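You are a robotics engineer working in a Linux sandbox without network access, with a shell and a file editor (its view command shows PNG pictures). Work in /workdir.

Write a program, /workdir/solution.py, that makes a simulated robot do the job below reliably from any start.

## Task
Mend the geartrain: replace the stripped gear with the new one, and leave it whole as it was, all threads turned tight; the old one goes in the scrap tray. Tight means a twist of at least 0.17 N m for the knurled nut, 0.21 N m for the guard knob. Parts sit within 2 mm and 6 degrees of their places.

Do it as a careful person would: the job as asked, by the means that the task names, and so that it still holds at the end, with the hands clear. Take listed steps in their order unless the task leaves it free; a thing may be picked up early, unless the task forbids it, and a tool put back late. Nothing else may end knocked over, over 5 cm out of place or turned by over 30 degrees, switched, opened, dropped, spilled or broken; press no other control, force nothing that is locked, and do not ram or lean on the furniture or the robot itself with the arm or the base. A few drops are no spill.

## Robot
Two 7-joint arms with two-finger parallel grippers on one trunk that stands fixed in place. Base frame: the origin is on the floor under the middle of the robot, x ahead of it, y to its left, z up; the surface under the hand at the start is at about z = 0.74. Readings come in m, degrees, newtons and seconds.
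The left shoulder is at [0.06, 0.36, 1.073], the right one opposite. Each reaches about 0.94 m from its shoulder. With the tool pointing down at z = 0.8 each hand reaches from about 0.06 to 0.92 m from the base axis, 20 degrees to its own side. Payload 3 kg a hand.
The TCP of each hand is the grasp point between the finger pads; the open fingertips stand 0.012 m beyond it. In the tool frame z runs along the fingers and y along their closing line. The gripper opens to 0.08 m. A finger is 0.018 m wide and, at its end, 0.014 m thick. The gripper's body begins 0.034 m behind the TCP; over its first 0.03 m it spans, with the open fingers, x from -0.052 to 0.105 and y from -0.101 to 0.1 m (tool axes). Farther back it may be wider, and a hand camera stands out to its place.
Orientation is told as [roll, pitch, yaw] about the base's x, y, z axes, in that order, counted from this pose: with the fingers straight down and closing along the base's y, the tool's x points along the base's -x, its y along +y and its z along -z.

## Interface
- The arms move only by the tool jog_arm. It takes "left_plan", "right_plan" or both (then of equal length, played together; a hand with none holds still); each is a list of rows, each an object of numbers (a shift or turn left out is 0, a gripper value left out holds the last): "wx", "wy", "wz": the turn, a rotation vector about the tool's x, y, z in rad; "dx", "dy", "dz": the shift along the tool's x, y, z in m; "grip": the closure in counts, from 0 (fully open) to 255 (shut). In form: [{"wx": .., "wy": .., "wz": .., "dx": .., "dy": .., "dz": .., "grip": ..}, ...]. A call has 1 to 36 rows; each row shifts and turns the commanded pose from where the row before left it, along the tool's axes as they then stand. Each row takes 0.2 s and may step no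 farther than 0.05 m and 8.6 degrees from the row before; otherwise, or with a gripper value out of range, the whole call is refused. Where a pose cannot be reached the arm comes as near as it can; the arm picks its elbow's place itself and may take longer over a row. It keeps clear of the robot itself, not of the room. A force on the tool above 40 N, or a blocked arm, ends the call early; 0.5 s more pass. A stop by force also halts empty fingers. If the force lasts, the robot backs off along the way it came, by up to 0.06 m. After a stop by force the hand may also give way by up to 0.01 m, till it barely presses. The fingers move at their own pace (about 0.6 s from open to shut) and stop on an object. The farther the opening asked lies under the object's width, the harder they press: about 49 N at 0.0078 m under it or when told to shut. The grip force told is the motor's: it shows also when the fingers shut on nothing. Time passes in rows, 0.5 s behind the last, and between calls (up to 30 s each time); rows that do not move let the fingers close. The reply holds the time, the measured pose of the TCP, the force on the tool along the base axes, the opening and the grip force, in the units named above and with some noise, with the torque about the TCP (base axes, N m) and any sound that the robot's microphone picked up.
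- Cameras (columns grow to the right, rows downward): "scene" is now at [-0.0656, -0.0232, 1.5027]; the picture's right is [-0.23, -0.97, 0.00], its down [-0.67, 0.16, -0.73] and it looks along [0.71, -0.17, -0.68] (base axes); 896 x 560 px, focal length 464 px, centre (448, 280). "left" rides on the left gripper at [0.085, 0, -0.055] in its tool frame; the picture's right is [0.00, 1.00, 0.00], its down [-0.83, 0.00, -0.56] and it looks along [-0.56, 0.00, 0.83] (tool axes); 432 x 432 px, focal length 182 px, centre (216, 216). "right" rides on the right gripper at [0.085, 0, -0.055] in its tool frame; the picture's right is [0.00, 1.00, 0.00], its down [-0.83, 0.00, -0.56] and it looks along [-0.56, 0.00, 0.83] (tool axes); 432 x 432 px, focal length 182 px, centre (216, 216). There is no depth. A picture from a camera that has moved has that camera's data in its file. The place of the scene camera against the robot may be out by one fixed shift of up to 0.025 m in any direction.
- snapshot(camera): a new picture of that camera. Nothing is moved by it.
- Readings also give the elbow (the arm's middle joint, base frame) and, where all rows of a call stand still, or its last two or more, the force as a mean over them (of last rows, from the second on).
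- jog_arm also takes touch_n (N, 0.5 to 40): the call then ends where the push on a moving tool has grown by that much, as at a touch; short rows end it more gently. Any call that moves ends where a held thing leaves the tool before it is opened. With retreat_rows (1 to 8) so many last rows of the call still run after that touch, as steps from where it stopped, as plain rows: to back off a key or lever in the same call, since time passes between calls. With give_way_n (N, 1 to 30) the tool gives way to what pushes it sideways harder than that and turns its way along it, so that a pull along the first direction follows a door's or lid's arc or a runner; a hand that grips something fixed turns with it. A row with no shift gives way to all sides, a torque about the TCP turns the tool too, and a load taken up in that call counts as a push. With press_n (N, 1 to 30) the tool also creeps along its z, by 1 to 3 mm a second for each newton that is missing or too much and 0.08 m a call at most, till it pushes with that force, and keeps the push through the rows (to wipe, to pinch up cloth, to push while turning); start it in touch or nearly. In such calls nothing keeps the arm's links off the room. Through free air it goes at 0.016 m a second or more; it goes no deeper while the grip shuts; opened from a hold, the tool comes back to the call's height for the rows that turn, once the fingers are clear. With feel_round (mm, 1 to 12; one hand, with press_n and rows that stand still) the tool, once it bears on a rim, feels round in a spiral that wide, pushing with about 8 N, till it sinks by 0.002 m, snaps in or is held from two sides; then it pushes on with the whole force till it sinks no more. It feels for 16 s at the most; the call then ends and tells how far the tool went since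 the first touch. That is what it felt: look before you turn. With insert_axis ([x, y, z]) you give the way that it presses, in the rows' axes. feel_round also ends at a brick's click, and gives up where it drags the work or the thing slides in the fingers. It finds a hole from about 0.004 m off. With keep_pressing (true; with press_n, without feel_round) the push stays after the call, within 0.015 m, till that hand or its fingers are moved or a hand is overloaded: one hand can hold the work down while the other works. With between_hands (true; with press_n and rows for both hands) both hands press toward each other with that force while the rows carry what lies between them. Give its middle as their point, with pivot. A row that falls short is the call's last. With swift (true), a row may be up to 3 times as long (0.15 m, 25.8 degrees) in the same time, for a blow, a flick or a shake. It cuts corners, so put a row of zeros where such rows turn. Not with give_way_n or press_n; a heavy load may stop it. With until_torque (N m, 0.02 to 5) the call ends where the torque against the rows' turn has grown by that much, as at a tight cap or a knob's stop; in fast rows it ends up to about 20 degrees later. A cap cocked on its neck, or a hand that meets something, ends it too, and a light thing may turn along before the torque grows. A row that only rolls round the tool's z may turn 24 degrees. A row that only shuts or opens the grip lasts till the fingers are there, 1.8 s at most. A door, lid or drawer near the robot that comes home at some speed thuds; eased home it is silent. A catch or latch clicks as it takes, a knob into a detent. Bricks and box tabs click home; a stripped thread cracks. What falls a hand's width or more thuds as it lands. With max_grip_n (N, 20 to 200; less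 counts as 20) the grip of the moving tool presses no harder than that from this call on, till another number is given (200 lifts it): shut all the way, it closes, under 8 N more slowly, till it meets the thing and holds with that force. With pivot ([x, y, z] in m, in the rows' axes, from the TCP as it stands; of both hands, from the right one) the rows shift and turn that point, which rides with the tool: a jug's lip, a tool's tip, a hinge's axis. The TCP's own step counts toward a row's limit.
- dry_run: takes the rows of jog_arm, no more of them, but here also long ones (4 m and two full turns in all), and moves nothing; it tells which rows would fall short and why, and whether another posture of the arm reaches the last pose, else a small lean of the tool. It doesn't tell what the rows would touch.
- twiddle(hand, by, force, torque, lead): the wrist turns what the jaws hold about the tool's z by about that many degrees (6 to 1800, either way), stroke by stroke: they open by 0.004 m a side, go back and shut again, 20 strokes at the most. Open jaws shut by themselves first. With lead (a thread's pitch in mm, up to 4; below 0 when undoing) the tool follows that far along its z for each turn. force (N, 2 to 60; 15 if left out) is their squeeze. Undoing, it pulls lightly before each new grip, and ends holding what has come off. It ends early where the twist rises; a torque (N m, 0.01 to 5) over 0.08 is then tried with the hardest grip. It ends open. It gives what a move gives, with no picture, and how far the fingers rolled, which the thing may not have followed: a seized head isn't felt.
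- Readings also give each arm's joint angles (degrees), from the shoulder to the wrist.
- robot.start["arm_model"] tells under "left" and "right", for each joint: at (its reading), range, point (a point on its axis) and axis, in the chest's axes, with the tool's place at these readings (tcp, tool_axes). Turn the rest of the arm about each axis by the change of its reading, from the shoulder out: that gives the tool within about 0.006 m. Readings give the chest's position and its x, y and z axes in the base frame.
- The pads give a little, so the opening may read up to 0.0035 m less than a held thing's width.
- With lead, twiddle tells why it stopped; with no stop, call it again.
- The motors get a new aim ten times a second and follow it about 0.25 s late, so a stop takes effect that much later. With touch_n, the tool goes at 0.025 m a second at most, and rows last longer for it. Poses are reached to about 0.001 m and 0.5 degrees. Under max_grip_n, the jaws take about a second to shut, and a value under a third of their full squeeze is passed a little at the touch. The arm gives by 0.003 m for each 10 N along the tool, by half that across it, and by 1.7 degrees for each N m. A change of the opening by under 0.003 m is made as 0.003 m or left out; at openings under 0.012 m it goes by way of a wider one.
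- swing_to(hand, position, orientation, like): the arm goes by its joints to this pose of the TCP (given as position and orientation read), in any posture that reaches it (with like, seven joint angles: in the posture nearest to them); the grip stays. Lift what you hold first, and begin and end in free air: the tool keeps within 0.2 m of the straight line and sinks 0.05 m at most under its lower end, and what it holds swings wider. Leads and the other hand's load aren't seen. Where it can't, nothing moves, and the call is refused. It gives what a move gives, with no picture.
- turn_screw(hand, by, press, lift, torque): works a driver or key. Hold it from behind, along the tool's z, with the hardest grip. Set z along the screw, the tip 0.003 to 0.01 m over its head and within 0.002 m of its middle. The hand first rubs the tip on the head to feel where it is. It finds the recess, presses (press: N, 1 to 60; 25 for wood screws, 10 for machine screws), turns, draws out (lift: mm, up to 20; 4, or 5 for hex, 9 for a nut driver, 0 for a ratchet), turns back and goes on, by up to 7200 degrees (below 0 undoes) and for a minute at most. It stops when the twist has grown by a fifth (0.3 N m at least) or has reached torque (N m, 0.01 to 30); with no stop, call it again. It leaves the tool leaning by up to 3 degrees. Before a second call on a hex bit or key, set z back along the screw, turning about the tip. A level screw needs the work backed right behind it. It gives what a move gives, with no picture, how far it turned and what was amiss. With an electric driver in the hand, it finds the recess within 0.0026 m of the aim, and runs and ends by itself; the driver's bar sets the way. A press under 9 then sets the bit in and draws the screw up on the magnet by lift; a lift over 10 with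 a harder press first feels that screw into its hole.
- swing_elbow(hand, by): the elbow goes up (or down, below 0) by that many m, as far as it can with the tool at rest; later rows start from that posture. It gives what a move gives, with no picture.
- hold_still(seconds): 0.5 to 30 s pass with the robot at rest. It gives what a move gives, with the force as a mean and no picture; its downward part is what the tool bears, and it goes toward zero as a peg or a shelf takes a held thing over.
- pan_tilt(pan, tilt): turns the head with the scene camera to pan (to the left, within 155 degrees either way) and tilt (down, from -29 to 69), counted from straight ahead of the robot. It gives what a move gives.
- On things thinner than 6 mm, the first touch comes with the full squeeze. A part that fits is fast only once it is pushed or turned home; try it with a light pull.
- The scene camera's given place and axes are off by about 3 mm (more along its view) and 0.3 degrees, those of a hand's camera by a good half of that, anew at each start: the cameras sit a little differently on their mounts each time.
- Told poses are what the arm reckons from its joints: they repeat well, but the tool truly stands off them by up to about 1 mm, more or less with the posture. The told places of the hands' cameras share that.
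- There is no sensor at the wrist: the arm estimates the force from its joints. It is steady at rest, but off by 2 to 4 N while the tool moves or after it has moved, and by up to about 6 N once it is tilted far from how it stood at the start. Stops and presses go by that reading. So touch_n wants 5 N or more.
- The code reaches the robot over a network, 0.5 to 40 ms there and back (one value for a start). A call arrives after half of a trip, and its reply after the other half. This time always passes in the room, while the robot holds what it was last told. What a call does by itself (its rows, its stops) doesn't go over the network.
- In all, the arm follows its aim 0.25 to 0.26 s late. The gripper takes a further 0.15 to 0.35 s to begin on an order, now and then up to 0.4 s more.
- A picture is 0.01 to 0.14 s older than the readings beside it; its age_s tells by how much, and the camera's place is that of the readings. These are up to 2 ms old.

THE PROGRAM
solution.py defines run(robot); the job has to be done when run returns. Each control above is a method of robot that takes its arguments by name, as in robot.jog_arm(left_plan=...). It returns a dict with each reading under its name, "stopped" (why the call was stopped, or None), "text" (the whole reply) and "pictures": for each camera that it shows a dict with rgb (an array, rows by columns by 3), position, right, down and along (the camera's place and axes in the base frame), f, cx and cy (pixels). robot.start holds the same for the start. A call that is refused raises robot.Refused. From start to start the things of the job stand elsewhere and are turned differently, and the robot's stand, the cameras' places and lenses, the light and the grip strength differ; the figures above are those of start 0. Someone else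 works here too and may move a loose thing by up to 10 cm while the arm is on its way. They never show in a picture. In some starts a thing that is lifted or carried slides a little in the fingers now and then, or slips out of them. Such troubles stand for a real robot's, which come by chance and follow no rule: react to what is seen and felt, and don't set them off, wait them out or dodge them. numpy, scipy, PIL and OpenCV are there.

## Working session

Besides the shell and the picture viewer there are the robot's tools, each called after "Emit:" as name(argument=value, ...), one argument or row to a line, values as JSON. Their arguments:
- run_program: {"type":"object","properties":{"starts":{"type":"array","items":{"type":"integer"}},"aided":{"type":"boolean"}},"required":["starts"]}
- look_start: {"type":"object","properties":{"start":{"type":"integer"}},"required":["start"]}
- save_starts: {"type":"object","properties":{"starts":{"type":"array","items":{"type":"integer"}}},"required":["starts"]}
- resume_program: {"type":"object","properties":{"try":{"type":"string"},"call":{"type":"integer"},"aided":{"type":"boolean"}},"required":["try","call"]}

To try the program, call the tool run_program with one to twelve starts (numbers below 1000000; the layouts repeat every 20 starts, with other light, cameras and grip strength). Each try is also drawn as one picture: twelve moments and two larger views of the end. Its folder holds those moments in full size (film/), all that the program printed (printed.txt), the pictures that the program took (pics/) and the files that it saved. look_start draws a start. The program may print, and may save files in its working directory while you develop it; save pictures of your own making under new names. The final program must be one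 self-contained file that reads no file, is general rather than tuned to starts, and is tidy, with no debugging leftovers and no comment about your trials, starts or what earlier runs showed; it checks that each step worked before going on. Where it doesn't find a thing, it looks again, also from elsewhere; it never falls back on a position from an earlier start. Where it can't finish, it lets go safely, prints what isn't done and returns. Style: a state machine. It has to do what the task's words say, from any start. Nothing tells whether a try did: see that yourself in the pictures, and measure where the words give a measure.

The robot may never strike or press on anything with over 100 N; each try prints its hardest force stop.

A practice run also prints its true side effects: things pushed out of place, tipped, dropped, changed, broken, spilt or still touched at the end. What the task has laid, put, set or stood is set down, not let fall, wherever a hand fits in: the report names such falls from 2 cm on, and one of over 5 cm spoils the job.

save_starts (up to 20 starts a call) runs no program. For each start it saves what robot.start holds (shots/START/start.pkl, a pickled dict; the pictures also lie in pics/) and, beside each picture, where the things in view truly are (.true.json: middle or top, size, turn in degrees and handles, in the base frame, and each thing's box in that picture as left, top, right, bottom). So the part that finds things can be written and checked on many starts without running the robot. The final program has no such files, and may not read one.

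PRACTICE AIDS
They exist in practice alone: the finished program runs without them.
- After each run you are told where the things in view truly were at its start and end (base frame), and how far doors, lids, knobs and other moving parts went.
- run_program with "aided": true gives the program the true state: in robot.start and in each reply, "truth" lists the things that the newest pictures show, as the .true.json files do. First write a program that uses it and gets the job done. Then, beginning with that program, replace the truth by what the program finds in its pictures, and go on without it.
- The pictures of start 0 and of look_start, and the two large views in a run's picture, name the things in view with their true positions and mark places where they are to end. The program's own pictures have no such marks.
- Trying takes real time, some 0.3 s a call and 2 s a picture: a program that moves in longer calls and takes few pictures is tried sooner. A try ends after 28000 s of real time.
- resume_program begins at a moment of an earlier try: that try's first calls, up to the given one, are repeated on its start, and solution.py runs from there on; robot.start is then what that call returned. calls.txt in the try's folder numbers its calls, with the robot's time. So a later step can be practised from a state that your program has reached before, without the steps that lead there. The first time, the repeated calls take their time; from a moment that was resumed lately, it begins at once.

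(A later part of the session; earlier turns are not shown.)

```bash
cd /workdir && cat dev.py edge.py inject.py rec.sh ctx.sh lg.sh pm.py ed.py; ls; ls runs 2>/dev/null | tail -5
```

```text
# ======================= DEV HOOKS =======================
import pickle, sys, traceback
_LOG = open('log.txt', 'w')
def log(*a): print(*a, file=_LOG, flush=True)
def _who(n=4):
    f = sys._getframe(2); out = []
    while f and len(out) < n:
        if f.f_code.co_name not in ('play', 'picture', 'look', 'run', '<lambda>', 'follow', '_w', '<module>', '_run_code', '<listcomp>'): out.append(f.f_code.co_name)
        f = f.f_back
    return '<'.join(out[:n])
class _Robot:
    def __init__(s, r): s.r = r; s.start = r.start; s.Refused = r.Refused; s.k = 0; s.job = None; s.n = 0
    def __getattr__(s, name):
        def call(**k):
            l = getattr(s.r, name)(**k); s.n += 1
            if name == 'hold_still': return l
            if name == 'snapshot':
                s.last_truth = l.get('truth'); s.k += 1; j = s.job; l = {**j.arm.reading, **l}; tag = getattr(j, 'tag', None) or _who(3).replace('<', '-')
                pic = dict(l['pictures'][k['camera']])
                if k['camera'] == 'right':
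                    c = j.arm.camera @ j.arm.axes.T; pic.update(position=j.arm.position + c[0], right=c[1], down=c[2], along=c[3])
                pic['rgb'] = cv2.imencode('.png', np.asarray(pic['rgb']))[1].tobytes()
                pickle.dump(dict(pic=pic, truth=l.get('truth'), p=np.array(l['right_position']), R=read_axes(l['right_orientation']), w=l['right_gripper_width'], mount=j.mount, white=j.white,
                                 part=j.part and dict(name=j.part.name, xy=j.part.xy, foot=j.part.foot, angle=j.part.angle, held=j.part.held), table=j.bench and j.bench.table), open('%03d_%s.pkl' % (s.k, tag), 'wb'))
                log(s.n, 'PIC', s.k, tag, 't', l['time'])
                if l.get('truth') and j.part:
                    key = {KNOB: 'guard knob', NUT: 'knurled nut', COLLAR: 'thrust collar', GUARD: 'gear guard', GEAR: j.part.name}[j.part.kind]
                    t = [x for x in l['truth'] if x['name'] == key]
                    if t:
                        t = min(t, key=lambda x: distance(x['centre'], l['right_position'])); log('     TRUE', key, t['centre'], t['yaw'], t['tilt'])
                return l
            ex = [x for x in l['text'].split('\n') if not x.startswith(('left', 'right', 'time', 'chest', 'head', 'stop'))]
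            st = (l['stopped'] or '').replace('the force on the tool ', '').replace(' (right hand)', '')[:75]
            log(s.n, _who(3), 't', l['time'], 'p', l['right_position'], 'o', l['right_orientation'], 'F', l['right_wrist_force'], 'Tz', l['right_ft_torque'][2], 'w', l['right_gripper_width'], 'g', l['right_grip_force'],
                {a: b for a, b in k.items() if 'plan' not in a} or '', st, ex or '')
            return l
        return call
def _trace(cls, name):
    f = getattr(cls, name)
    def _w(*a, **k):
        r = f(*a, **k); log('   >', name, np.round(r, 4).tolist() if isinstance(r, np.ndarray) else str(r)[:150]); return r
    setattr(cls, name, _w)
for _n in ('seen_in_hand', 'spot_part', 'ring_near', 'after', 'sits_home', 'stands_twist', 'note_tray'): _trace(Job, _n)
for _n in ('best_yaw', 'free_spot'): _trace(Bench, _n) if _n == 'free_spot' else None
def _pose(p): return 'c %s axis %s tilt %.0f score %.2f' % (p.centre.round(4).tolist(), p.axes[:, 2].round(2).tolist(), p.tilt, p.score)
def _fancy(cls, name, fmt):
    f = getattr(cls, name)
    def _w(*a, **k):
        import time; t = time.process_time(); r = f(*a, **k); log('   >>', name, fmt(r), 'cpu %.1f' % (time.process_time() - t)); return r
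    setattr(cls, name, _w)
def _ori(ax): return Rotation.from_matrix(ax @ TOOL_DOWN.T).as_euler('xyz', degrees=True).round(0).tolist()
_fancy(Job, 'likely_places', lambda r: np.round(r, 3).tolist())
_fancy(Job, 'examine', lambda r: [_pose(p) for p in r[:2]])
_fancy(Job, 'find_part', _pose)
_fancy(Job, 'pick_yaw', lambda r: np.round(r, 4).tolist())
_fancy(Bench, 'plan_grip', lambda r: 'p %s o %s w %.4f' % (r[0].round(4).tolist(), _ori(r[1]), r[2]))
_fancy(Bench, 'plan_release', lambda r: 'p %s o %s' % (r[0].round(4).tolist(), _ori(r[1])))
def _state(name):
    f = getattr(Job, name)
    def _w(self):
        log('== STATE', name, self.part and self.part.name)
        r = f(self)
        if name == 'measure': log('   table', self.bench.table, 'mount', self.mount.round(4), 'posts', np.round(self.bench.posts, 4).tolist(), 'tray', self.bench.tray)
        if name == 'identify': log('   shaft', self.named('nut').home.round(4), self.bench.shafts)
        if name == 'map': np.savez_compressed('map.npz', bare=self.bench.bare, seen=self.bench.seen, clutter=self.bench.clutter, centre=self.bench.centre)
        return r
    setattr(Job, name, _w)
for _s in State:
    if _s is not State.DONE: _state(_s.name.lower())
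def run(robot):
    r = _Robot(robot); j = Job(r); r.job = j
    try: j.run()
    except Exception: print(traceback.format_exc()[-500:]); log(traceback.format_exc())

# ======================= INJECTED DROPS AT THE TRAIN'S EDGE =======================
_orig_play = Arm.play
def _play(self, rows, **options):
    j = self.robot.job
    if not hasattr(j, 'rng'):
        j.rng = np.random.default_rng(int(self.robot.start['pictures']['right']['rgb'].sum()) + _SEED); j.planned = None; j.drop_at = None
    if j.part and j.planned != len(j.errands):
        j.planned = len(j.errands)
        j.drop_at = None
        if j.part.kind is GUARD: j.drop_at = j.rng.uniform(0.03, 0.055)
        elif j.rng.random() < 0.4: j.drop_at = j.rng.uniform(0.0, 0.06)
    if sys._getframe(2).f_code.co_name == 'travel' and j.part and j.part.held and self.load_width and j.drop_at is not None and not j.askew:
        p, ax, vs = self.aim, self.aim_axes, []
        for step in rows:
            p = p + ax @ [step['dx'], step['dy'], step['dz']]; ax = ax @ Rotation.from_rotvec([step['wx'], step['wy'], step['wz']]).as_matrix(); vs.append(j.bench.local(p[:2]))
        miss = [np.hypot(v[1] - j.drop_at, max(0, abs(v[0]) - 0.11)) for v in vs]; k = int(np.argmin(miss)) + 1
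        if min(miss) < 0.012:
            j.drop_at, w = None, self.load_width
            _orig_play(self, rows[:k]); self.load_width = None
            log('DROP', j.part.name, 'local', (j.bench.local(self.position[:2]) * 1e3).round().tolist(), 'z', round((self.position[2] - 0.74) * 1e3))
            _orig_play(self, [grip_row(self.opening + 0.007), row(), row(), row()]); self.load_width = w
            return _orig_play(self, [grip_row(0)], **options)
    return _orig_play(self, rows, **options)
Arm.play = _play
_SEED = 0

# ======================= INJECTED DROPS =======================
_CHANCE = {'guard': 0.7}
_orig_play = Arm.play
def _play(self, rows, **options):
    j = self.robot.job
    if not hasattr(j, 'rng'):
        j.rng = np.random.default_rng(int(self.robot.start['pictures']['right']['rgb'].sum()) + _SEED); j.planned = None; j.drop_in = None
    if j.part and j.planned != len(j.errands):
        j.planned = len(j.errands)
        j.drop_in = int(j.rng.integers(2, 20)) if j.rng.random() < _CHANCE.get(j.part.name, 0.45) else None
    carrying = sys._getframe(1).f_code.co_name == 'follow' and j.part and j.part.held and self.load_width and j.drop_in is not None and not j.askew
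    if carrying:
        if len(rows) > j.drop_in:
            k, j.drop_in, w = j.drop_in, None, self.load_width
            _orig_play(self, rows[:k]); self.load_width = None
            log('DROP', j.part.name, 'local', (j.bench.local(self.position[:2]) * 1e3).round().tolist(), 'z', round((self.position[2] - 0.74) * 1e3))
            _orig_play(self, [grip_row(self.opening + 0.007), row(), row(), row()]); self.load_width = w
            return _orig_play(self, [grip_row(0)], **options)
        j.drop_in -= len(rows)
    return _orig_play(self, rows, **options)
Arm.play = _play
_SEED = 0
# rec.sh run start : the recovery episodes in short
grep -E "after|== STATE (recover|search|seize|stand)|>> (likely|examine|find_part|plan_)|DROP|SETUP" runs/$1_start$2/log.txt | cut -c1-${3:-230}
# ctx.sh run start pattern nth before after
n=$(grep -n -E "$3" runs/$1_start$2/log.txt | sed -n "$4p" | cut -d: -f1)
sed -n "$((n-$5)),$((n+$6))p" runs/$1_start$2/log.txt | grep -v " PIC " | sed -E 's/_play<//; s/<_run_module_as_main//; s/np.float64//g; s/ Tz \S+//; s/the commanded.*//' | uniq | cut -c1-${7:-170}
# lg.sh run start from to
awk -v a=$3 -v b=$4 '{ if ($1 ~ /^[0-9]+$/) n=$1; if (n>=a && n<=b) print }' runs/$1_start$2/log.txt | sed -E 's/the force on the tool //; s/\[\]//; s/np.float64//g; s/array//g' | cut -c1-${5:-190}
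import sys,cv2,glob,pickle,numpy as np
from pk import mont
# pm.py run cols start:PICnumber ...
run=sys.argv[1];cols=int(sys.argv[2]);ims=[];lab=[]
for a in sys.argv[3:]:
    s,k=a.split(':');d=pickle.load(open(glob.glob(f'runs/{run}_start{s}/{int(k):03d}_*.pkl')[0],'rb'))
    ims.append(cv2.imdecode(np.frombuffer(d['pic']['rgb'],np.uint8),1));lab.append(a)
mont(ims,'a.png',cols,1,lab)
class F:
    def __init__(s,p): s.p=p;s.s=open(p).read()
    def sub(s,a,b):
        assert s.s.count(a)==1,(s.s.count(a),a)
        s.s=s.s.replace(a,b);return s
    def between(s,a,b,new):
        i=s.s.index(a);j=s.s.index(b,i) if b else len(s.s);s.s=s.s[:i]+new+s.s[j:];return s
    def save(s): open(s.p,'w').write(s.s)
aided1.py
bak
bak2
build.sh
collect.py
core.py
ctx.sh
dev.py
drops.py
ed.py
edge.py
ex1.py
ex2.py
ex3.py
ex4.py
ex5.py
ex6.py
ex7.py
ex8.py
exs.py
hist.py
ids.py
inject.py
keep_v1.py
lg.sh
lib0.py
lib1.py
mont.py
mounts.pkl
obs.pkl
part1.py
part1b.py
part2.py
part3.py
pics
pk.py
pm.py
pose.py
probe.py
rec.sh
runs
shots
sl.py
solution.py
start0
t1.py
t2.py
t3.py
t4.py
t5.py
t6.py
u1.py
u2.py
u3.py
u4.py
u5.py
u6.py
u7.py
u8.py
v0.py
v1.py
view
w1.py
w10.py
w2.py
w3.py
w4.py
w5.pkl
w5.py
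w6.py
w7.py
w8.py
w9.py
019_start214
019_start215
019_start216
019_start217
019_start219
```

```bash
cd /workdir && for s in 216 217; do echo "=== $s"; sh rec.sh 019 $s 200 | tail -22; done; sh ctx.sh 019 216 "STATE seize" '$' 6 12 200; sh ctx.sh 019 217 "STATE seize" '$' 6 12 200
```

```text
=== 216
   > after State.RECOVER
== STATE recover new gear
== STATE search new gear
   >> likely_places [[0.613, -0.119], [0.589, -0.152], [0.592, -0.083], [0.715, -0.13], [0.87, -0.119], [0.502, -0.174], [0.715, -0.04], [0.715, -0.22], [0.534, -0.313], [0.549, -0.132], [0.549, -0.05
   >> examine ['c [0.606, -0.1173, 0.7508] axis [0.0, -0.04, -1.0] tilt 178 score 0.52', 'c [0.6052, -0.1173, 0.7503] axis [-0.05, 0.01, -1.0] tilt 177 score 0.48'] cpu 4.4
   >> find_part c [0.606, -0.1173, 0.7508] axis [0.0, -0.04, -1.0] tilt 178 score 0.52 cpu 4.7
== STATE seize new gear
   >> plan_grip p [0.6043, -0.1171, 0.7605] o [0.0, -25.0, -0.0] w 0.0524 cpu 1.0
== STATE stand new gear
   >> plan_release p [0.5774, -0.4285, 0.7709] o [0.0, 60.0, -75.0] cpu 0.1
== STATE search new gear
   >> likely_places [[0.582, -0.434], [0.502, -0.337], [0.578, -0.34], [0.55, -0.291]] cpu 0.4
   >> examine ['c [0.5823, -0.4212, 0.7678] axis [-0.29, 0.96, 0.02] tilt 89 score 0.27', 'c [0.5695, -0.4208, 0.766] axis [0.93, 0.26, -0.24] tilt 104 score 0.16'] cpu 3.4
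   >> examine ['c [0.4826, -0.3302, 0.756] axis [-0.94, -0.03, -0.35] tilt 110 score 0.25', 'c [0.4834, -0.367, 0.7612] axis [-0.96, -0.0, -0.28] tilt 106 score 0.24'] cpu 2.6
   >> examine ['c [0.5712, -0.3272, 0.762] axis [0.18, -0.73, -0.66] tilt 131 score 0.17', 'c [0.5458, -0.318, 0.7628] axis [-0.8, -0.39, -0.46] tilt 118 score 0.16'] cpu 2.2
   >> examine ['c [0.5043, -0.2798, 0.759] axis [0.99, 0.02, -0.12] tilt 97 score 0.20', 'c [0.5137, -0.28, 0.7572] axis [0.99, 0.02, -0.13] tilt 97 score 0.19'] cpu 4.3
   >> likely_places [[0.593, -0.432], [0.554, -0.435], [0.502, -0.352], [0.866, -0.377], [0.578, -0.34]] cpu 0.4
   >> examine ['c [0.5835, -0.4318, 0.762] axis [-0.11, -0.66, -0.75] tilt 138 score 0.15', 'c [0.5861, -0.44, 0.7636] axis [-0.09, 0.72, -0.69] tilt 134 score 0.14'] cpu 2.3
   >> examine ['c [0.9202, -0.3454, 0.7841] axis [-0.74, -0.03, -0.68] tilt 133 score 0.46', 'c [0.9198, -0.3452, 0.7841] axis [-0.74, -0.03, -0.68] tilt 133 score 0.46'] cpu 6.6
   >> find_part c [0.9202, -0.3454, 0.7841] axis [-0.74, -0.03, -0.68] tilt 133 score 0.46 cpu 22.3
== STATE seize new gear
   >> plan_grip p [0.9246, -0.3452, 0.7881] o [0.0, -35.0, -0.0] w 0.0523 cpu 0.6
=== 217
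   > after State.RECOVER
== STATE recover guard
== STATE search guard
   >> likely_places [[0.632, -0.149]] cpu 0.1
   >> examine ['c [0.6329, -0.1454, 0.7416] axis [0.0, 0.0, 1.0] tilt 0 score 0.58'] cpu 1.6
   >> find_part c [0.6329, -0.1454, 0.7416] axis [0.0, 0.0, 1.0] tilt 0 score 0.58 cpu 1.7
== STATE seize guard
   >> plan_grip p [0.6317, -0.1454, 0.762] o [-0.0, -10.0, 0.0] w 0.0420 cpu 0.0
== STATE stand guard
   >> plan_release p [0.6229, -0.4092, 0.7624] o [0.0, -10.0, -0.0] cpu 0.1
== STATE search guard
   >> likely_places [[0.624, -0.414]] cpu 0.1
   >> examine ['c [0.6243, -0.4101, 0.7431] axis [-0.03, 0.0, 1.0] tilt 2 score 0.62'] cpu 1.6
   >> find_part c [0.6243, -0.4101, 0.7431] axis [-0.03, 0.0, 1.0] tilt 2 score 0.62 cpu 1.7
   > after State.RECOVER
== STATE recover guard
== STATE search guard
   >> likely_places [[0.626, -0.41]] cpu 0.1
   >> examine ['c [0.626, -0.4073, 0.7422] axis [-0.02, 0.01, 1.0] tilt 1 score 0.61'] cpu 1.3
   >> find_part c [0.626, -0.4073, 0.7422] axis [-0.02, 0.01, 1.0] tilt 1 score 0.61 cpu 1.4
== STATE seize guard
   >> plan_grip p [0.6257, -0.4072, 0.7597] o [-0.0, -0.0, 1.0] w 0.0420 cpu 0.0
     TRUE new gear [0.582, -0.421, 0.768] 15.0 90
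646 travel<look_over t 1134.3 p [0.7335, -0.3579, 0.9849] o [-0.2, 0.1, -79.9] F [0.3, -0.7, 0.9] w 0.0796 g 0.0   
     TRUE new gear [0.582, -0.421, 0.768] 15.0 90
   >> examine ['c [0.9202, -0.3454, 0.7841] axis [-0.74, -0.03, -0.68] tilt 133 score 0.46', 'c [0.9198, -0.3452, 0.7841] axis [-0.74, -0.03, -0.68] tilt 133 score 0.46'] cpu 6.6
   >> find_part c [0.9202, -0.3454, 0.7841] axis [-0.74, -0.03, -0.68] tilt 133 score 0.46 cpu 22.3
== STATE seize new gear
   >> plan_grip p [0.9246, -0.3452, 0.7881] o [0.0, -35.0, -0.0] w 0.0523 cpu 0.6
649 open<seize t 1143.4 p [0.7334, -0.3578, 0.9848] o [-0.2, 0.1, -79.9] F [0.2, -0.6, 1.0] w 0.0666 g 0.0   
650 travel<seize t 1147.5 p [0.9102, -0.3458, 0.851] o [0.0, -30.8, -0.1] F [-0.5, 0.0, 1.5] w 0.0666 g 0.0   
651 move<seize t 1149.9 p [0.9101, -0.3456, 0.8086] o [0.0, -30.8, -0.2] F [-0.3, 1.2, 2.7] w 0.0666 g 0.1 {'touch_n': 12}  
652 shift<seize t 1152.2 p [0.9246, -0.3458, 0.7885] o [-0.2, -35.1, 0.0] F [-0.1, 0.5, 2.3] w 0.0666 g 0.0 {'touch_n': 9}  
653 shut<seize t 1153.5 p [0.9246, -0.3458, 0.7884] o [-0.2, -35.1, 0.0] F [-0.1, 0.5, 2.1] w 0.0 g 33.5   
Traceback (most recent call last):
  File "solution.py", line 1848, in run
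    try: j.run()
         ~~~~~^^
  File "solution.py", line 1107, in run
    state = getattr(self, state.name.lower())()
381 travel<look_over t 637.2 p [0.6404, -0.4245, 0.9295] o [0.1, 0.1, 133.8] F [0.6, -0.7, 0.3] w 0.0797 g 0.1   
     TRUE gear guard [0.627, -0.408, 0.754] -89.0 0
   >> examine ['c [0.626, -0.4073, 0.7422] axis [-0.02, 0.01, 1.0] tilt 1 score 0.61'] cpu 1.3
   >> find_part c [0.626, -0.4073, 0.7422] axis [-0.02, 0.01, 1.0] tilt 1 score 0.61 cpu 1.4
== STATE seize guard
   >> plan_grip p [0.6257, -0.4072, 0.7597] o [-0.0, -0.0, 1.0] w 0.0420 cpu 0.0
384 open<seize t 640.6 p [0.6404, -0.4244, 0.9297] o [0.0, 0.1, 133.7] F [0.7, -0.7, 0.1] w 0.0558 g 0.1   
385 travel<seize t 645.1 p [0.626, -0.4068, 0.8072] o [0.0, 0.0, 0.7] F [0.7, -0.7, 0.3] w 0.0558 g 0.2   
386 move<seize t 646.6 p [0.6255, -0.4066, 0.7849] o [0.0, 0.0, 0.8] F [1.0, -0.1, 1.1] w 0.0558 g 0.1 {'touch_n': 12}  
387 shift<seize t 649.0 p [0.6258, -0.4069, 0.7599] o [0.0, 0.0, 0.8] F [1.7, 0.4, 0.7] w 0.0558 g 0.1 {'touch_n': 9}  
388 shut<seize t 650.3 p [0.6256, -0.4071, 0.7592] o [0.0, 0.0, 0.7] F [1.1, -0.2, -0.5] w 0.0 g 34.8   
Traceback (most recent call last):
  File "solution.py", line 1848, in run
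    try: j.run()
         ~~~~~^^
  File "solution.py", line 1107, in run
    state = getattr(self, state.name.lower())()
```

```bash
cd /workdir && sh lg.sh 019 217 335 390 200 | grep -v " PIC "; cat runs/019_start217/printed.txt | tail; ls runs/019_start217 | head -3; ls runs/019_start217/film
```

```text
335 _play<travel<look_over t 574.2 p [0.6388, -0.4284, 0.9291] o [-0.2, 0.0, 133.5] F [0.7, -0.1, 0.3] Tz 0.07 w 0.0794 g 0.0   
     TRUE gear guard [0.625, -0.41, 0.754] -90.0 0
338 _play<travel<look_over t 578.1 p [0.6152, -0.4307, 0.9293] o [0.0, -0.1, 61.3] F [0.5, 0.5, 0.4] Tz 0.02 w 0.0794 g 0.0   
     TRUE gear guard [0.625, -0.41, 0.754] -90.0 0
341 _play<travel<look_over t 582.1 p [0.6046, -0.409, 0.9294] o [0.3, 0.1, -11.9] F [1.6, 0.2, -0.6] Tz 0.08 w 0.0794 g 0.1   
     TRUE gear guard [0.625, -0.41, 0.754] -90.0 0
344 _play<travel<look_over t 586.0 p [0.6234, -0.3931, 0.9293] o [-0.2, -0.1, -83.3] F [1.7, -0.5, 0.0] Tz -0.11 w 0.0794 g 0.0   
     TRUE gear guard [0.625, -0.41, 0.754] -90.0 0
   >> examine ['c [0.6243, -0.4101, 0.7431] axis [-0.03, 0.0, 1.0] tilt 2 score 0.62'] cpu 1.6
   >> find_part c [0.6243, -0.4101, 0.7431] axis [-0.03, 0.0, 1.0] tilt 2 score 0.62 cpu 1.7
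   >> pick_yaw [89.763, 0.012] cpu 0.0
== STATE pick guard
347 _play<open<pick t 590.4 p [0.6233, -0.3932, 0.9293] o [-0.2, -0.1, -83.2] F [1.6, -0.5, 0.0] Tz -0.1 w 0.036 g 0.1   
   >> pick_yaw [89.763, 0.012] cpu 0.0
348 _play<travel<pick t 596.1 p [0.6242, -0.41, 0.8092] o [0.1, -0.1, 89.9] F [1.2, 0.2, -0.5] Tz -0.15 w 0.036 g 0.0   
     TRUE gear guard [0.625, -0.41, 0.754] -90.0 0
   >> pick_yaw [90.0488, 0.012] cpu 0.0
351 _play<move<pick t 598.6 p [0.625, -0.4096, 0.7874] o [0.1, -0.1, 89.8] F [1.4, -0.2, 1.0] Tz 0.04 w 0.036 g 0.0 {'touch_n': 12}  
     TRUE gear guard [0.625, -0.41, 0.754] -90.0 0
   >> pick_yaw [90.0285, 0.012] cpu 0.0
354 _play<move<pick t 601.4 p [0.6241, -0.4097, 0.7591] o [0.1, -0.1, 89.8] F [2.4, 0.5, 1.1] Tz 0.07 w 0.036 g 0.0 {'touch_n': 12}  
355 _play<shut<pick t 602.7 p [0.6241, -0.4097, 0.759] o [0.2, -0.1, 90.3] F [0.4, 0.1, 0.7] Tz -0.02 w 0.0136 g 47.4   
     TRUE gear guard [0.625, -0.41, 0.754] -90.0 0
   > seen_in_hand [0.0002, 0.0]
358 _play<shift<lift_off t 604.6 p [0.6242, -0.4094, 0.7646] o [0.1, -0.1, 90.3] F [0.7, 0.2, -0.5] Tz -0.16 w 0.0136 g 47.2   
== STATE park guard
   > free_spot (([ 0.54965874, -0.12972218]), (89.99217277265903))
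359 _play<travel<park t 605.9 p [0.6341, -0.3861, 0.7962] o [-0.1, 0.1, 90.2] F [1.2, -0.1, -0.4] Tz -0.02 w 0.0 g 36.1  stopped in row 5: the held thing left the tool; the commanded pose is now t 
   > after State.RECOVER
== STATE recover guard
360 _play<open<recover t 607.0 p [0.6341, -0.3861, 0.7964] o [-0.1, 0.1, 90.2] F [1.1, -0.1, -0.3] Tz -0.01 w 0.0121 g 0.1   
361 _play<shift<recover t 608.9 p [0.6348, -0.3858, 0.8213] o [-0.2, 0.1, 90.2] F [0.5, 0.0, -0.4] Tz -0.15 w 0.0121 g 0.0   
== STATE search guard
362 _play<open<search t 610.6 p [0.6348, -0.3858, 0.8212] o [-0.1, 0.1, 90.2] F [0.7, 0.0, -0.4] Tz -0.16 w 0.0797 g 0.0   
363 _play<travel<look_over t 613.1 p [0.6491, -0.4002, 0.9496] o [-0.4, 0.0, 136.0] F [1.6, 0.3, -0.1] Tz -0.09 w 0.0797 g 0.0   
     TRUE gear guard [0.627, -0.408, 0.754] -89.0 0
366 _play<travel<look_over t 618.1 p [0.6161, -0.3957, 0.9495] o [0.2, -0.1, 27.4] F [1.0, -1.0, 0.4] Tz -0.21 w 0.0797 g 0.1   
     TRUE gear guard [0.627, -0.408, 0.754] -89.0 0
369 _play<travel<look_over t 623.0 p [0.6312, -0.3653, 0.9493] o [-0.1, 0.0, -80.7] F [1.4, -1.0, 0.2] Tz -0.05 w 0.0797 g 0.1   
     TRUE gear guard [0.627, -0.408, 0.754] -89.0 0
   > note_tray False
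   > note_tray False
   > note_tray False
   >> likely_places [[0.626, -0.41]] cpu 0.1
372 _play<travel<look_over t 625.4 p [0.6247, -0.3899, 0.9295] o [-0.2, 0.0, -82.9] F [0.3, 0.1, 1.0] Tz 0.05 w 0.0797 g 0.1   
     TRUE gear guard [0.627, -0.408, 0.754] -89.0 0
375 _play<travel<look_over t 629.4 p [0.6072, -0.4062, 0.9294] o [-0.3, 0.2, -11.9] F [0.8, -0.7, -0.5] Tz -0.07 w 0.0797 g 0.0   
     TRUE gear guard [0.627, -0.408, 0.754] -89.0 0
378 _play<travel<look_over t 633.3 p [0.6173, -0.4281, 0.9295] o [0.1, 0.1, 61.5] F [0.7, 0.3, -0.5] Tz 0.02 w 0.0797 g 0.0   
     TRUE gear guard [0.627, -0.408, 0.754] -89.0 0
381 _play<travel<look_over t 637.2 p [0.6404, -0.4245, 0.9295] o [0.1, 0.1, 133.8] F [0.6, -0.7, 0.3] Tz 0.03 w 0.0797 g 0.1   
     TRUE gear guard [0.627, -0.408, 0.754] -89.0 0
   >> examine ['c [0.626, -0.4073, 0.7422] axis [-0.02, 0.01, 1.0] tilt 1 score 0.61'] cpu 1.3
   >> find_part c [0.626, -0.4073, 0.7422] axis [-0.02, 0.01, 1.0] tilt 1 score 0.61 cpu 1.4
== STATE seize guard
   >> plan_grip p [0.6257, -0.4072, 0.7597] o [-0.0, -0.0, 1.0] w 0.0420 cpu 0.0
384 _play<open<seize t 640.6 p [0.6404, -0.4244, 0.9297] o [0.0, 0.1, 133.7] F [0.7, -0.7, 0.1] Tz 0.03 w 0.0558 g 0.1   
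385 _play<travel<seize t 645.1 p [0.626, -0.4068, 0.8072] o [0.0, 0.0, 0.7] F [0.7, -0.7, 0.3] Tz 0.12 w 0.0558 g 0.2   
386 _play<move<seize t 646.6 p [0.6255, -0.4066, 0.7849] o [0.0, 0.0, 0.8] F [1.0, -0.1, 1.1] Tz 0.15 w 0.0558 g 0.1 {'touch_n': 12}  
387 _play<shift<seize t 649.0 p [0.6258, -0.4069, 0.7599] o [0.0, 0.0, 0.8] F [1.7, 0.4, 0.7] Tz 0.02 w 0.0558 g 0.1 {'touch_n': 9}  
388 _play<shut<seize t 650.3 p [0.6256, -0.4071, 0.7592] o [0.0, 0.0, 0.7] F [1.1, -0.2, -0.5] Tz 0.0 w 0.0 g 34.8   
Traceback (most recent call last):
  File "solution.py", line 1848, in run
    try: j.run()
         ~~~~~^^
  File "solution.py", line 1107, in run
    state = getattr(self, state.name.lower())()
  File "solution.py", line 1838, in _w
    r = f(self)
  File "solution.py", line 1485, in seize
    self.false_places += [self.pose.centre] * (self.pose.score < SURE_SCORE)
                         ~~~~~~~~~~~~~~~~~~~^~~~~~~~~~~~~~~~~~~~~~~~~~~~~~~~
TypeError: can't multiply sequence by non-int of type 'numpy.bool'

         ~~~~~^^
  File "solution.py", line 1107, in run
    state = getattr(self, state.name.lower())()
  File "solution.py", line 1838, in _w
    r = f(self)
  File "solution.py", line 1485, in seize
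    self.false_places += [self.pose.centre] * (self.pose.score < SURE_SCORE)
                         ~~~~~~~~~~~~~~~~~~~^~~~~~~~~~~~~~~~~~~~~~~~~~~~~~~~
TypeError: can't multiply sequence by non-int of type 'numpy.bool'

001_survey-_run_module_as_main.pkl
002_survey-_run_module_as_main.pkl
003_look_over-map-_run_module_as_main.pkl
00_0s.png
01_24s.png
02_66s.png
03_91s.png
04_118s.png
05_149s.png
06_213s.png
07_266s.png
08_330s.png
09_411s.png
10_567s.png
11_650s.png
```

```bash
cd /workdir && ls runs/019_start217 | grep -v pkl; ls runs/019_start217/film; tail -5 runs/019_start217/calls.txt | cut -c1-250; cat runs/019_start217/*.txt | grep -i -E "guard" | tail -5 | cut -c1-300
```

```text
calls.txt
film
film.png
log.txt
map.npz
pics
printed.txt
solution.py
00_0s.png
01_24s.png
02_66s.png
03_91s.png
04_118s.png
05_149s.png
06_213s.png
07_266s.png
08_330s.png
09_411s.png
10_567s.png
11_650s.png
384 640.6 s jog_arm
385 645.1 s jog_arm
386 646.6 s jog_arm
387 649.0 s jog_arm
388 650.3 s jog_arm
     TRUE gear guard [0.627, -0.408, 0.754] -89.0 0
     TRUE gear guard [0.627, -0.408, 0.754] -89.0 0
== STATE seize guard
Park the guard: it slipped out of the fingers.
Park the guard: it slipped out of the fingers.
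```

View /workdir/runs/019_start217/film/11_650s.png

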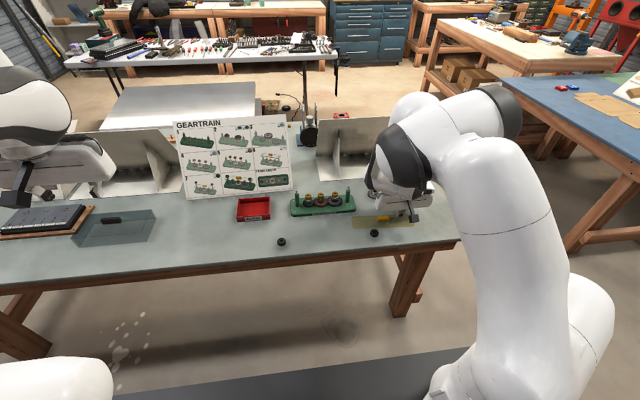

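```bash
cd /workdir && cat exs.py; grep -n -E "PIC|>> examine" runs/019_start216/log.txt | grep -B4 "c \[0.5823, -0.4212" | cut -c1-120; cat pk.py
```

```text
import sys,re,glob,numpy as np
# scores of true and false first poses in each examine
run=sys.argv[1];rows=[]
for f in sorted(glob.glob(f'runs/{run}_start*/log.txt')):
    s=f.split('start')[1].split('/')[0];true=None;name=None;k=0
    for l in open(f):
        if l.startswith('== STATE search'): name=l.split('search ')[1].strip();k=0;true=None
        m=re.search(r'TRUE .* \[(.*)\] (\S+) (\S+)',l)
        if m: true=(np.array(eval(m[1])),m[3])
        if '>> examine' in l:
            k+=1;ps=re.findall(r'c \[(.*?)\] axis \[.*?\] tilt (\d+) score ([\d.]+)',l)
            rows.append((name,s,k,[(np.array(eval(c)),int(t),float(sc)) for c,t,sc in ps],true))
        if '>> find_part' in l: rows.append((name,s,'end',l,true))
from collections import defaultdict
T=defaultdict(list);Fa=defaultdict(list);cur=[]
for r in rows:
    if r[2]!='end': cur.append(r);continue
    c=np.array(eval(re.search(r'c \[(.*?)\]',r[3])[1]));n=r[0].split()[-1] if 'gear' not in r[0] else r[0]
    T[n].append(f"{re.search(r'score ([\d.]+)',r[3])[1]}/{len(cur)}")
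    for q in cur:
        for p in q[3]:
            if np.linalg.norm(p[0]-c)>0.015: Fa[n].append((p[2],p[1]))
    cur=[]
for n in T: print(n,'TRUE',' '.join(sorted(T[n])),'\n    FALSE',sorted(Fa[n])[::-1][:10])
732:570 PIC 118 look_over-look_round-examine t 1015.3
735:573 PIC 119 look_over-look_round-examine t 1019.3
738:576 PIC 120 look_over-look_round-examine t 1023.3
741:579 PIC 121 look_over-look_round-examine t 1027.3
743:   >> examine ['c [0.5823, -0.4212, 0.7678] axis [-0.29, 0.96, 0.02] tilt 89 score 0.27', 'c [0.5695, -0.4208, 0.766
import pickle,glob,numpy as np,cv2,sys
def one(f):
    d=pickle.load(open(f,'rb'))
    if isinstance(d['pic']['rgb'],bytes): d['pic']['rgb']=cv2.imdecode(np.frombuffer(d['pic']['rgb'],np.uint8),1)
    return d
def load(s,pat,run='012'):
    return [(f,one(f)) for f in sorted(glob.glob(f'runs/{run}_start{s}/{pat}.pkl'))]
KEY={'right knob':'guard knob','left knob':'guard knob','nut':'knurled nut','collar':'thrust collar','guard':'gear guard'}
def true(d,near=None):
    n=d['part']['name'];t=[x for x in d['truth'] or [] if x['name']==KEY.get(n,n)]
    near=d['p'] if near is None else near
    return min(t,key=lambda x:np.linalg.norm(np.subtract(x['centre'],near))) if t else None
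def mont(ims,out,cols,scale=1,labels=None):
    ims=[cv2.resize(np.ascontiguousarray(i).astype(np.uint8),None,fx=scale,fy=scale,interpolation=cv2.INTER_CUBIC if scale>1 else cv2.INTER_AREA) for i in ims]
    ims=[np.dstack([i]*3) if i.ndim==2 else i for i in ims]
    h=max(i.shape[0] for i in ims);w=max(i.shape[1] for i in ims);rows=-(-len(ims)//cols)
    M=np.zeros((rows*h,cols*w,3),np.uint8)
    for k,i in enumerate(ims):
        if labels: cv2.putText(i,str(labels[k]),(3,12),0,0.42,(255,0,255),1)
        M[k//cols*h:k//cols*h+i.shape[0],k%cols*w:k%cols*w+i.shape[1]]=i
    cv2.imwrite('view/'+out,M[...,::-1])
def pic(run,s,k):
    import json
    p=json.load(open(f'runs/{run}_start{s}/pics/{k:03d}_right.json'));p['rgb']=cv2.imread(f'runs/{run}_start{s}/pics/{k:03d}_right.png')[...,::-1].copy();return p
```

```bash
cd /workdir && python3 pm.py 019 4 216:118 216:119 216:120 216:121; for r in 017 018 019; do python3 exs.py $r | cut -c1-250; done
```

```text
knob TRUE 0.61/1 0.63/1 0.64/1 0.64/1 0.71/1 0.72/1 
    FALSE [(0.43, 61)]
collar TRUE 0.76/1 0.76/1 0.80/1 0.82/1 
    FALSE []
new gear TRUE 0.58/1 
    FALSE []
nut TRUE 0.86/1 0.89/1 
    FALSE []
knob TRUE 0.53/2 0.57/1 0.60/1 0.62/1 0.63/1 0.64/1 0.64/1 0.65/1 0.65/1 0.66/1 0.66/1 0.66/1 0.66/1 0.67/1 0.69/1 0.70/1 0.70/1 0.71/1 0.71/1 0.71/2 0.72/1 0.72/1 0.74/1 0.74/1 0.74/1 0.74/1 0.75/1 0.75/1 0.75/1 0.76/1 0.76/1 0.76/1 0.77/1 0.78/1 0.
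    FALSE [(0.33, 16)]
guard TRUE 0.57/1 0.57/1 0.58/1 0.58/1 0.58/1 0.59/1 0.60/1 0.60/1 0.61/1 0.62/1 0.63/1 0.64/1 0.65/1 0.66/1 0.66/1 0.66/1 0.66/1 0.66/1 0.67/1 0.67/1 0.67/1 0.67/1 0.67/1 0.67/1 0.82/1 0.85/1 
    FALSE []
collar TRUE 0.77/1 0.77/1 0.77/2 0.78/2 0.78/4 0.79/2 0.79/2 0.82/1 
    FALSE [(0.41, 9), (0.39, 53), (0.38, 13), (0.37, 90), (0.37, 45), (0.36, 42), (0.34, 80), (0.34, 74), (0.34, 69), (0.31, 78)]
new gear TRUE 0.40/8 0.49/16 0.54/1 0.54/3 0.56/4 0.57/1 0.58/1 0.58/2 0.60/1 
    FALSE [(0.45, 115), (0.45, 101), (0.45, 83), (0.42, 115), (0.37, 94), (0.36, 115), (0.36, 91), (0.35, 112), (0.34, 113), (0.33, 117)]
nut TRUE 0.68/5 0.75/2 0.86/2 0.87/1 0.87/6 0.88/1 0.88/1 0.88/2 0.89/1 0.89/5 
    FALSE [(0.46, 52), (0.41, 33), (0.39, 49), (0.39, 32), (0.38, 49), (0.38, 34), (0.37, 40), (0.36, 78), (0.36, 48), (0.35, 30)]
stripped gear TRUE 0.50/4 0.51/1 0.55/1 0.56/2 0.57/1 0.60/1 0.62/2 
    FALSE [(0.34, 109), (0.31, 111), (0.31, 111), (0.29, 109), (0.16, 104)]
knob TRUE 0.47/4 0.63/1 0.65/1 0.65/1 0.65/1 0.68/1 0.68/1 0.70/1 0.72/1 0.73/1 0.74/1 0.76/1 
    FALSE [(0.32, 73)]
guard TRUE 0.53/67 0.57/1 0.58/1 0.59/1 0.61/1 0.61/1 0.61/1 0.62/1 0.64/1 0.65/1 0.68/1 0.68/1 0.68/1 0.75/1 0.80/1 0.83/1 0.91/1 
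    FALSE [(0.39, 53), (0.38, 114), (0.38, 114), (0.38, 9), (0.37, 63), (0.37, 8), (0.36, 70), (0.36, 63), (0.36, 62), (0.36, 61)]
stripped gear TRUE 0.40/11 0.48/19 0.49/1 0.55/1 0.59/1 
    FALSE [(0.51, 133), (0.5, 56), (0.31, 118), (0.31, 110), (0.31, 100), (0.3, 113), (0.28, 113), (0.26, 118), (0.25, 114), (0.24, 18)]
new gear TRUE 0.42/13 0.46/6 0.51/14 0.52/1 0.53/1 0.56/1 0.56/1 0.56/8 0.57/8 0.58/1 
    FALSE [(0.51, 129), (0.51, 100), (0.5, 128), (0.41, 66), (0.39, 105), (0.39, 67), (0.39, 64), (0.38, 85), (0.37, 128), (0.36, 115)]
collar TRUE 0.50/2 0.60/1 0.64/1 0.67/1 0.73/1 0.79/1 0.82/1 0.83/1 
    FALSE [(0.41, 64), (0.41, 63), (0.41, 6)]
nut TRUE 0.70/2 0.84/1 0.87/1 0.88/1 
    FALSE [(0.41, 49), (0.34, 77)]
```

View /workdir/view/a.png

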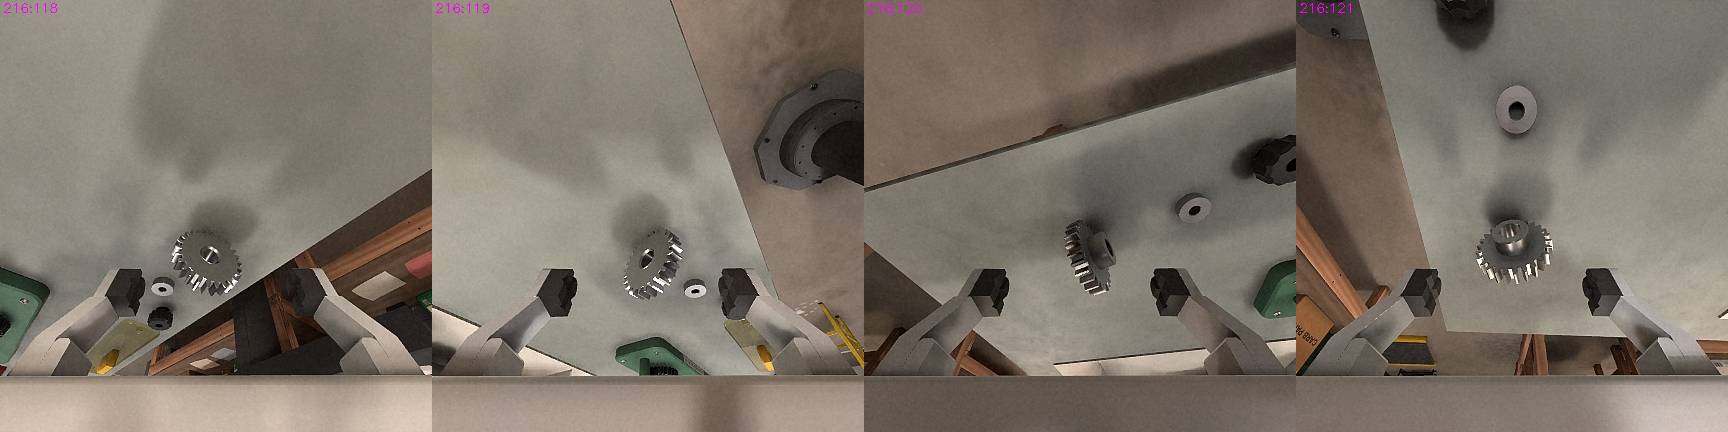

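```bash
cd /workdir && cat w8.py; cat w9.py | head -40; cat w10.py | head -50
```

```text
from drops import *
from core import *
import time
from multiprocessing import Pool
cv2.setNumThreads(1)
K={'right knob':KNOB,'left knob':KNOB,'nut':NUT,'collar':COLLAR,'stripped gear':GEAR,'new gear':GEAR,'guard':GUARD}
KN={'guard knob':KNOB,'knurled nut':NUT,'thrust collar':COLLAR,'stripped gear':GEAR,'new gear':GEAR}
def setup(e,ds):
    m=np.load(f"runs/013_start{e['s']}/map.npz");c=m['centre']
    b=Bench([c-(0,.096),c+(0,.096)]);b.bare,b.seen,b.clutter=m['bare'],m['seen'],m['clutter'];b.table=ds[0]['table']
    T={}
    for d in ds:
        for t in d['truth']:
            if 'centre' in t: T[(t['name'],tuple(t['centre']))]=t
    T=list(T.values());me=np.array(e['t']['centre'])
    tray=[t for t in T if t['name']=='scrap tray'];b.tray=(np.array(tray[0]['centre'][:2]),tray[0]['yaw']) if tray else (b.at(.26,0),90)
    if 'knob' not in e['name']: b.shafts=[(b.at(-.046,0),28),(b.at(.054,0),20)]
    for t in T:
        p=np.array(t['centre'])
        if distance(p,me)<.003: continue
        if t['name'] in KN and not any(distance(p[:2],b.at(u,0))<.004 for u in (-.046,.054)):
            k=KN[t['name']];b.parts.append(Part(t['name'],k,b.at(.008,0),p[:2],p[2]-k.height/2-b.table,mounted=p[2]>.765))
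        if t['name']=='gear guard': b.parts.append(Part('guard',GUARD,None,p[:2],p[2]-.0135-b.table,t['yaw'],mounted=p[2]>.8))
    part=Part(e['name'],K[e['name']],b.at(.008,0),ds[0]['p'][:2],0.0,rusty='stri' in e['name']);b.parts.append(part)
    return b,part,me
def go(e):
    hs=[one(f) for f in e['high']];ds=[one(f) for f in e['close']];b,part,me=setup(e,hs+ds);kind=part.kind
    V=lambda L:[View(d['pic'],d['mount'],d['white'],262) for d in L];out=f"{e['s']} {e['name']} {(b.local(me[:2])*1e3).round().astype(int)} z{(me[2]-.74)*1e3:.0f} t{e['t']['tilt']}:"
    views=V(ds);place=np.array(ds[0]['part']['xy']);t0=time.time()
    if kind is GUARD:
        S=[m for m,_ in yellow_patches(V(hs),part.xy,.77)];poses=[find_guard_pose(views,np.r_[m,.77],a) for m,a in yellow_patches(views,place,.77)[:1]]
    else:
        S=b.suspects(V(hs),part,part.xy)
        poses=[p for p in find_round_poses(views,kind,b.tiles(place,part),b.known_middles(part),b.table) if part.fits_pose(views,p)]
    hit=[k for k,s in enumerate(S) if abs(s-me[:2]).max()<.047]
    out+=f" sus {hit[0] if hit else '--'}/{len(S)}"
    if not poses: return out+' NONE'
    p=poses[0];ok=distance(p.centre+(.011*p.axes[:,2] if kind is GUARD else 0),me)<.004
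    out+=f" {'ok' if ok else 'WRONG'} {p.score:.2f} t{p.tilt:.0f}"
    if not ok: return out
    t0=time.time()
    try:
        pos,ax,w=b.plan_grip(part,p,[]);held=p.seen_from(pos,ax)
        out+=f" grip p{np.degrees(np.arcsin(-ax[2,0])):.0f} r{np.degrees(np.arcsin(ax[2,1])):.0f} w{w*1e3:.0f} {time.time()-t0:.0f}s";t0=time.time();part.held=True
        pos,ax=b.plan_release(part,held,b.at(b.local(me[:2])[0],.14),[])
        out+=f" -> t{Pose(0,ax@held.axes).tilt:.0f} {np.round(attitude(pos[:2],ax)[1])} {time.time()-t0:.0f}s"
    except GiveUp as g: out+=' GIVEUP '+str(g)[-22:]
    return out
if __name__=='__main__':
    D=[e for e in drops() if (sys.argv[1:] or [''])[0] in e['name']]
    with Pool(2) as p: print(*p.map(go,D,1),sep='\n')
from w8 import *
W=[(2,'nut'),(2,'collar'),(3,'left knob'),(4,'nut'),(8,'left knob'),(14,'right knob'),(16,'left knob'),(8,'collar'),(18,'collar'),(1,'right knob'),(3,'right knob'),(12,'stripped gear')]
with Pool(2) as p: print(*p.map(go,[e for e in drops() if (e['s'],e['name']) in W],1),sep='\n')
from w8 import *
import core
W=[(3,'left knob'),(4,'nut'),(8,'left knob'),(14,'right knob'),(16,'left knob')]
for e in drops():
    if (e['s'],e['name']) not in W: continue
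    hs=[one(f) for f in e['high']];ds=[one(f) for f in e['close']];b,part,me=setup(e,hs+ds);kind=part.kind
    views=[View(d['pic'],d['mount'],d['white'],262) for d in ds]
    p=[p for p in find_round_poses(views,kind,me[None],b.known_middles(part),b.table)][0]
    print(e['s'],e['name'],(b.local(p.centre[:2])*1e3).round(),round((p.centre[2]-b.table)*1e3,1),p.axes[:,2].round(2),[(q.name,(b.local(q.xy)*1e3).round().tolist(),round(q.foot*1e3)) for q in b.parts[:-1] if distance(q.xy,me[:2])<.13])
    L=[]
    def cl(o,pos,ax,op,w=0):
        r=clearance(o,pos,ax,op,w);L.append((r,pos,ax,op,w,o));return r
    core.clearance=cl
    try: b.plan_grip(part,p,[])
    except GiveUp: pass
    core.clearance=clearance
    L.sort(key=lambda l:-l[0]);print(len(L))
    for r,pos,ax,op,w,o in L[:2]:
        k=min(range(len(o)),key=lambda k:clearance(o[k:k+1],pos,ax,op,w))
        print('  ',round(r*1e3,1),'yaw',round(bearing(-ax[:,0])),'p',round(np.degrees(np.arcsin(-ax[2,0]))),'w',round(w*1e3),'hit tool',((o[k]-pos)@ax*1e3).round(),'bench',(b.local(o[k,:2])*1e3).round(),round((o[k,2]-b.table)*1e3))
```

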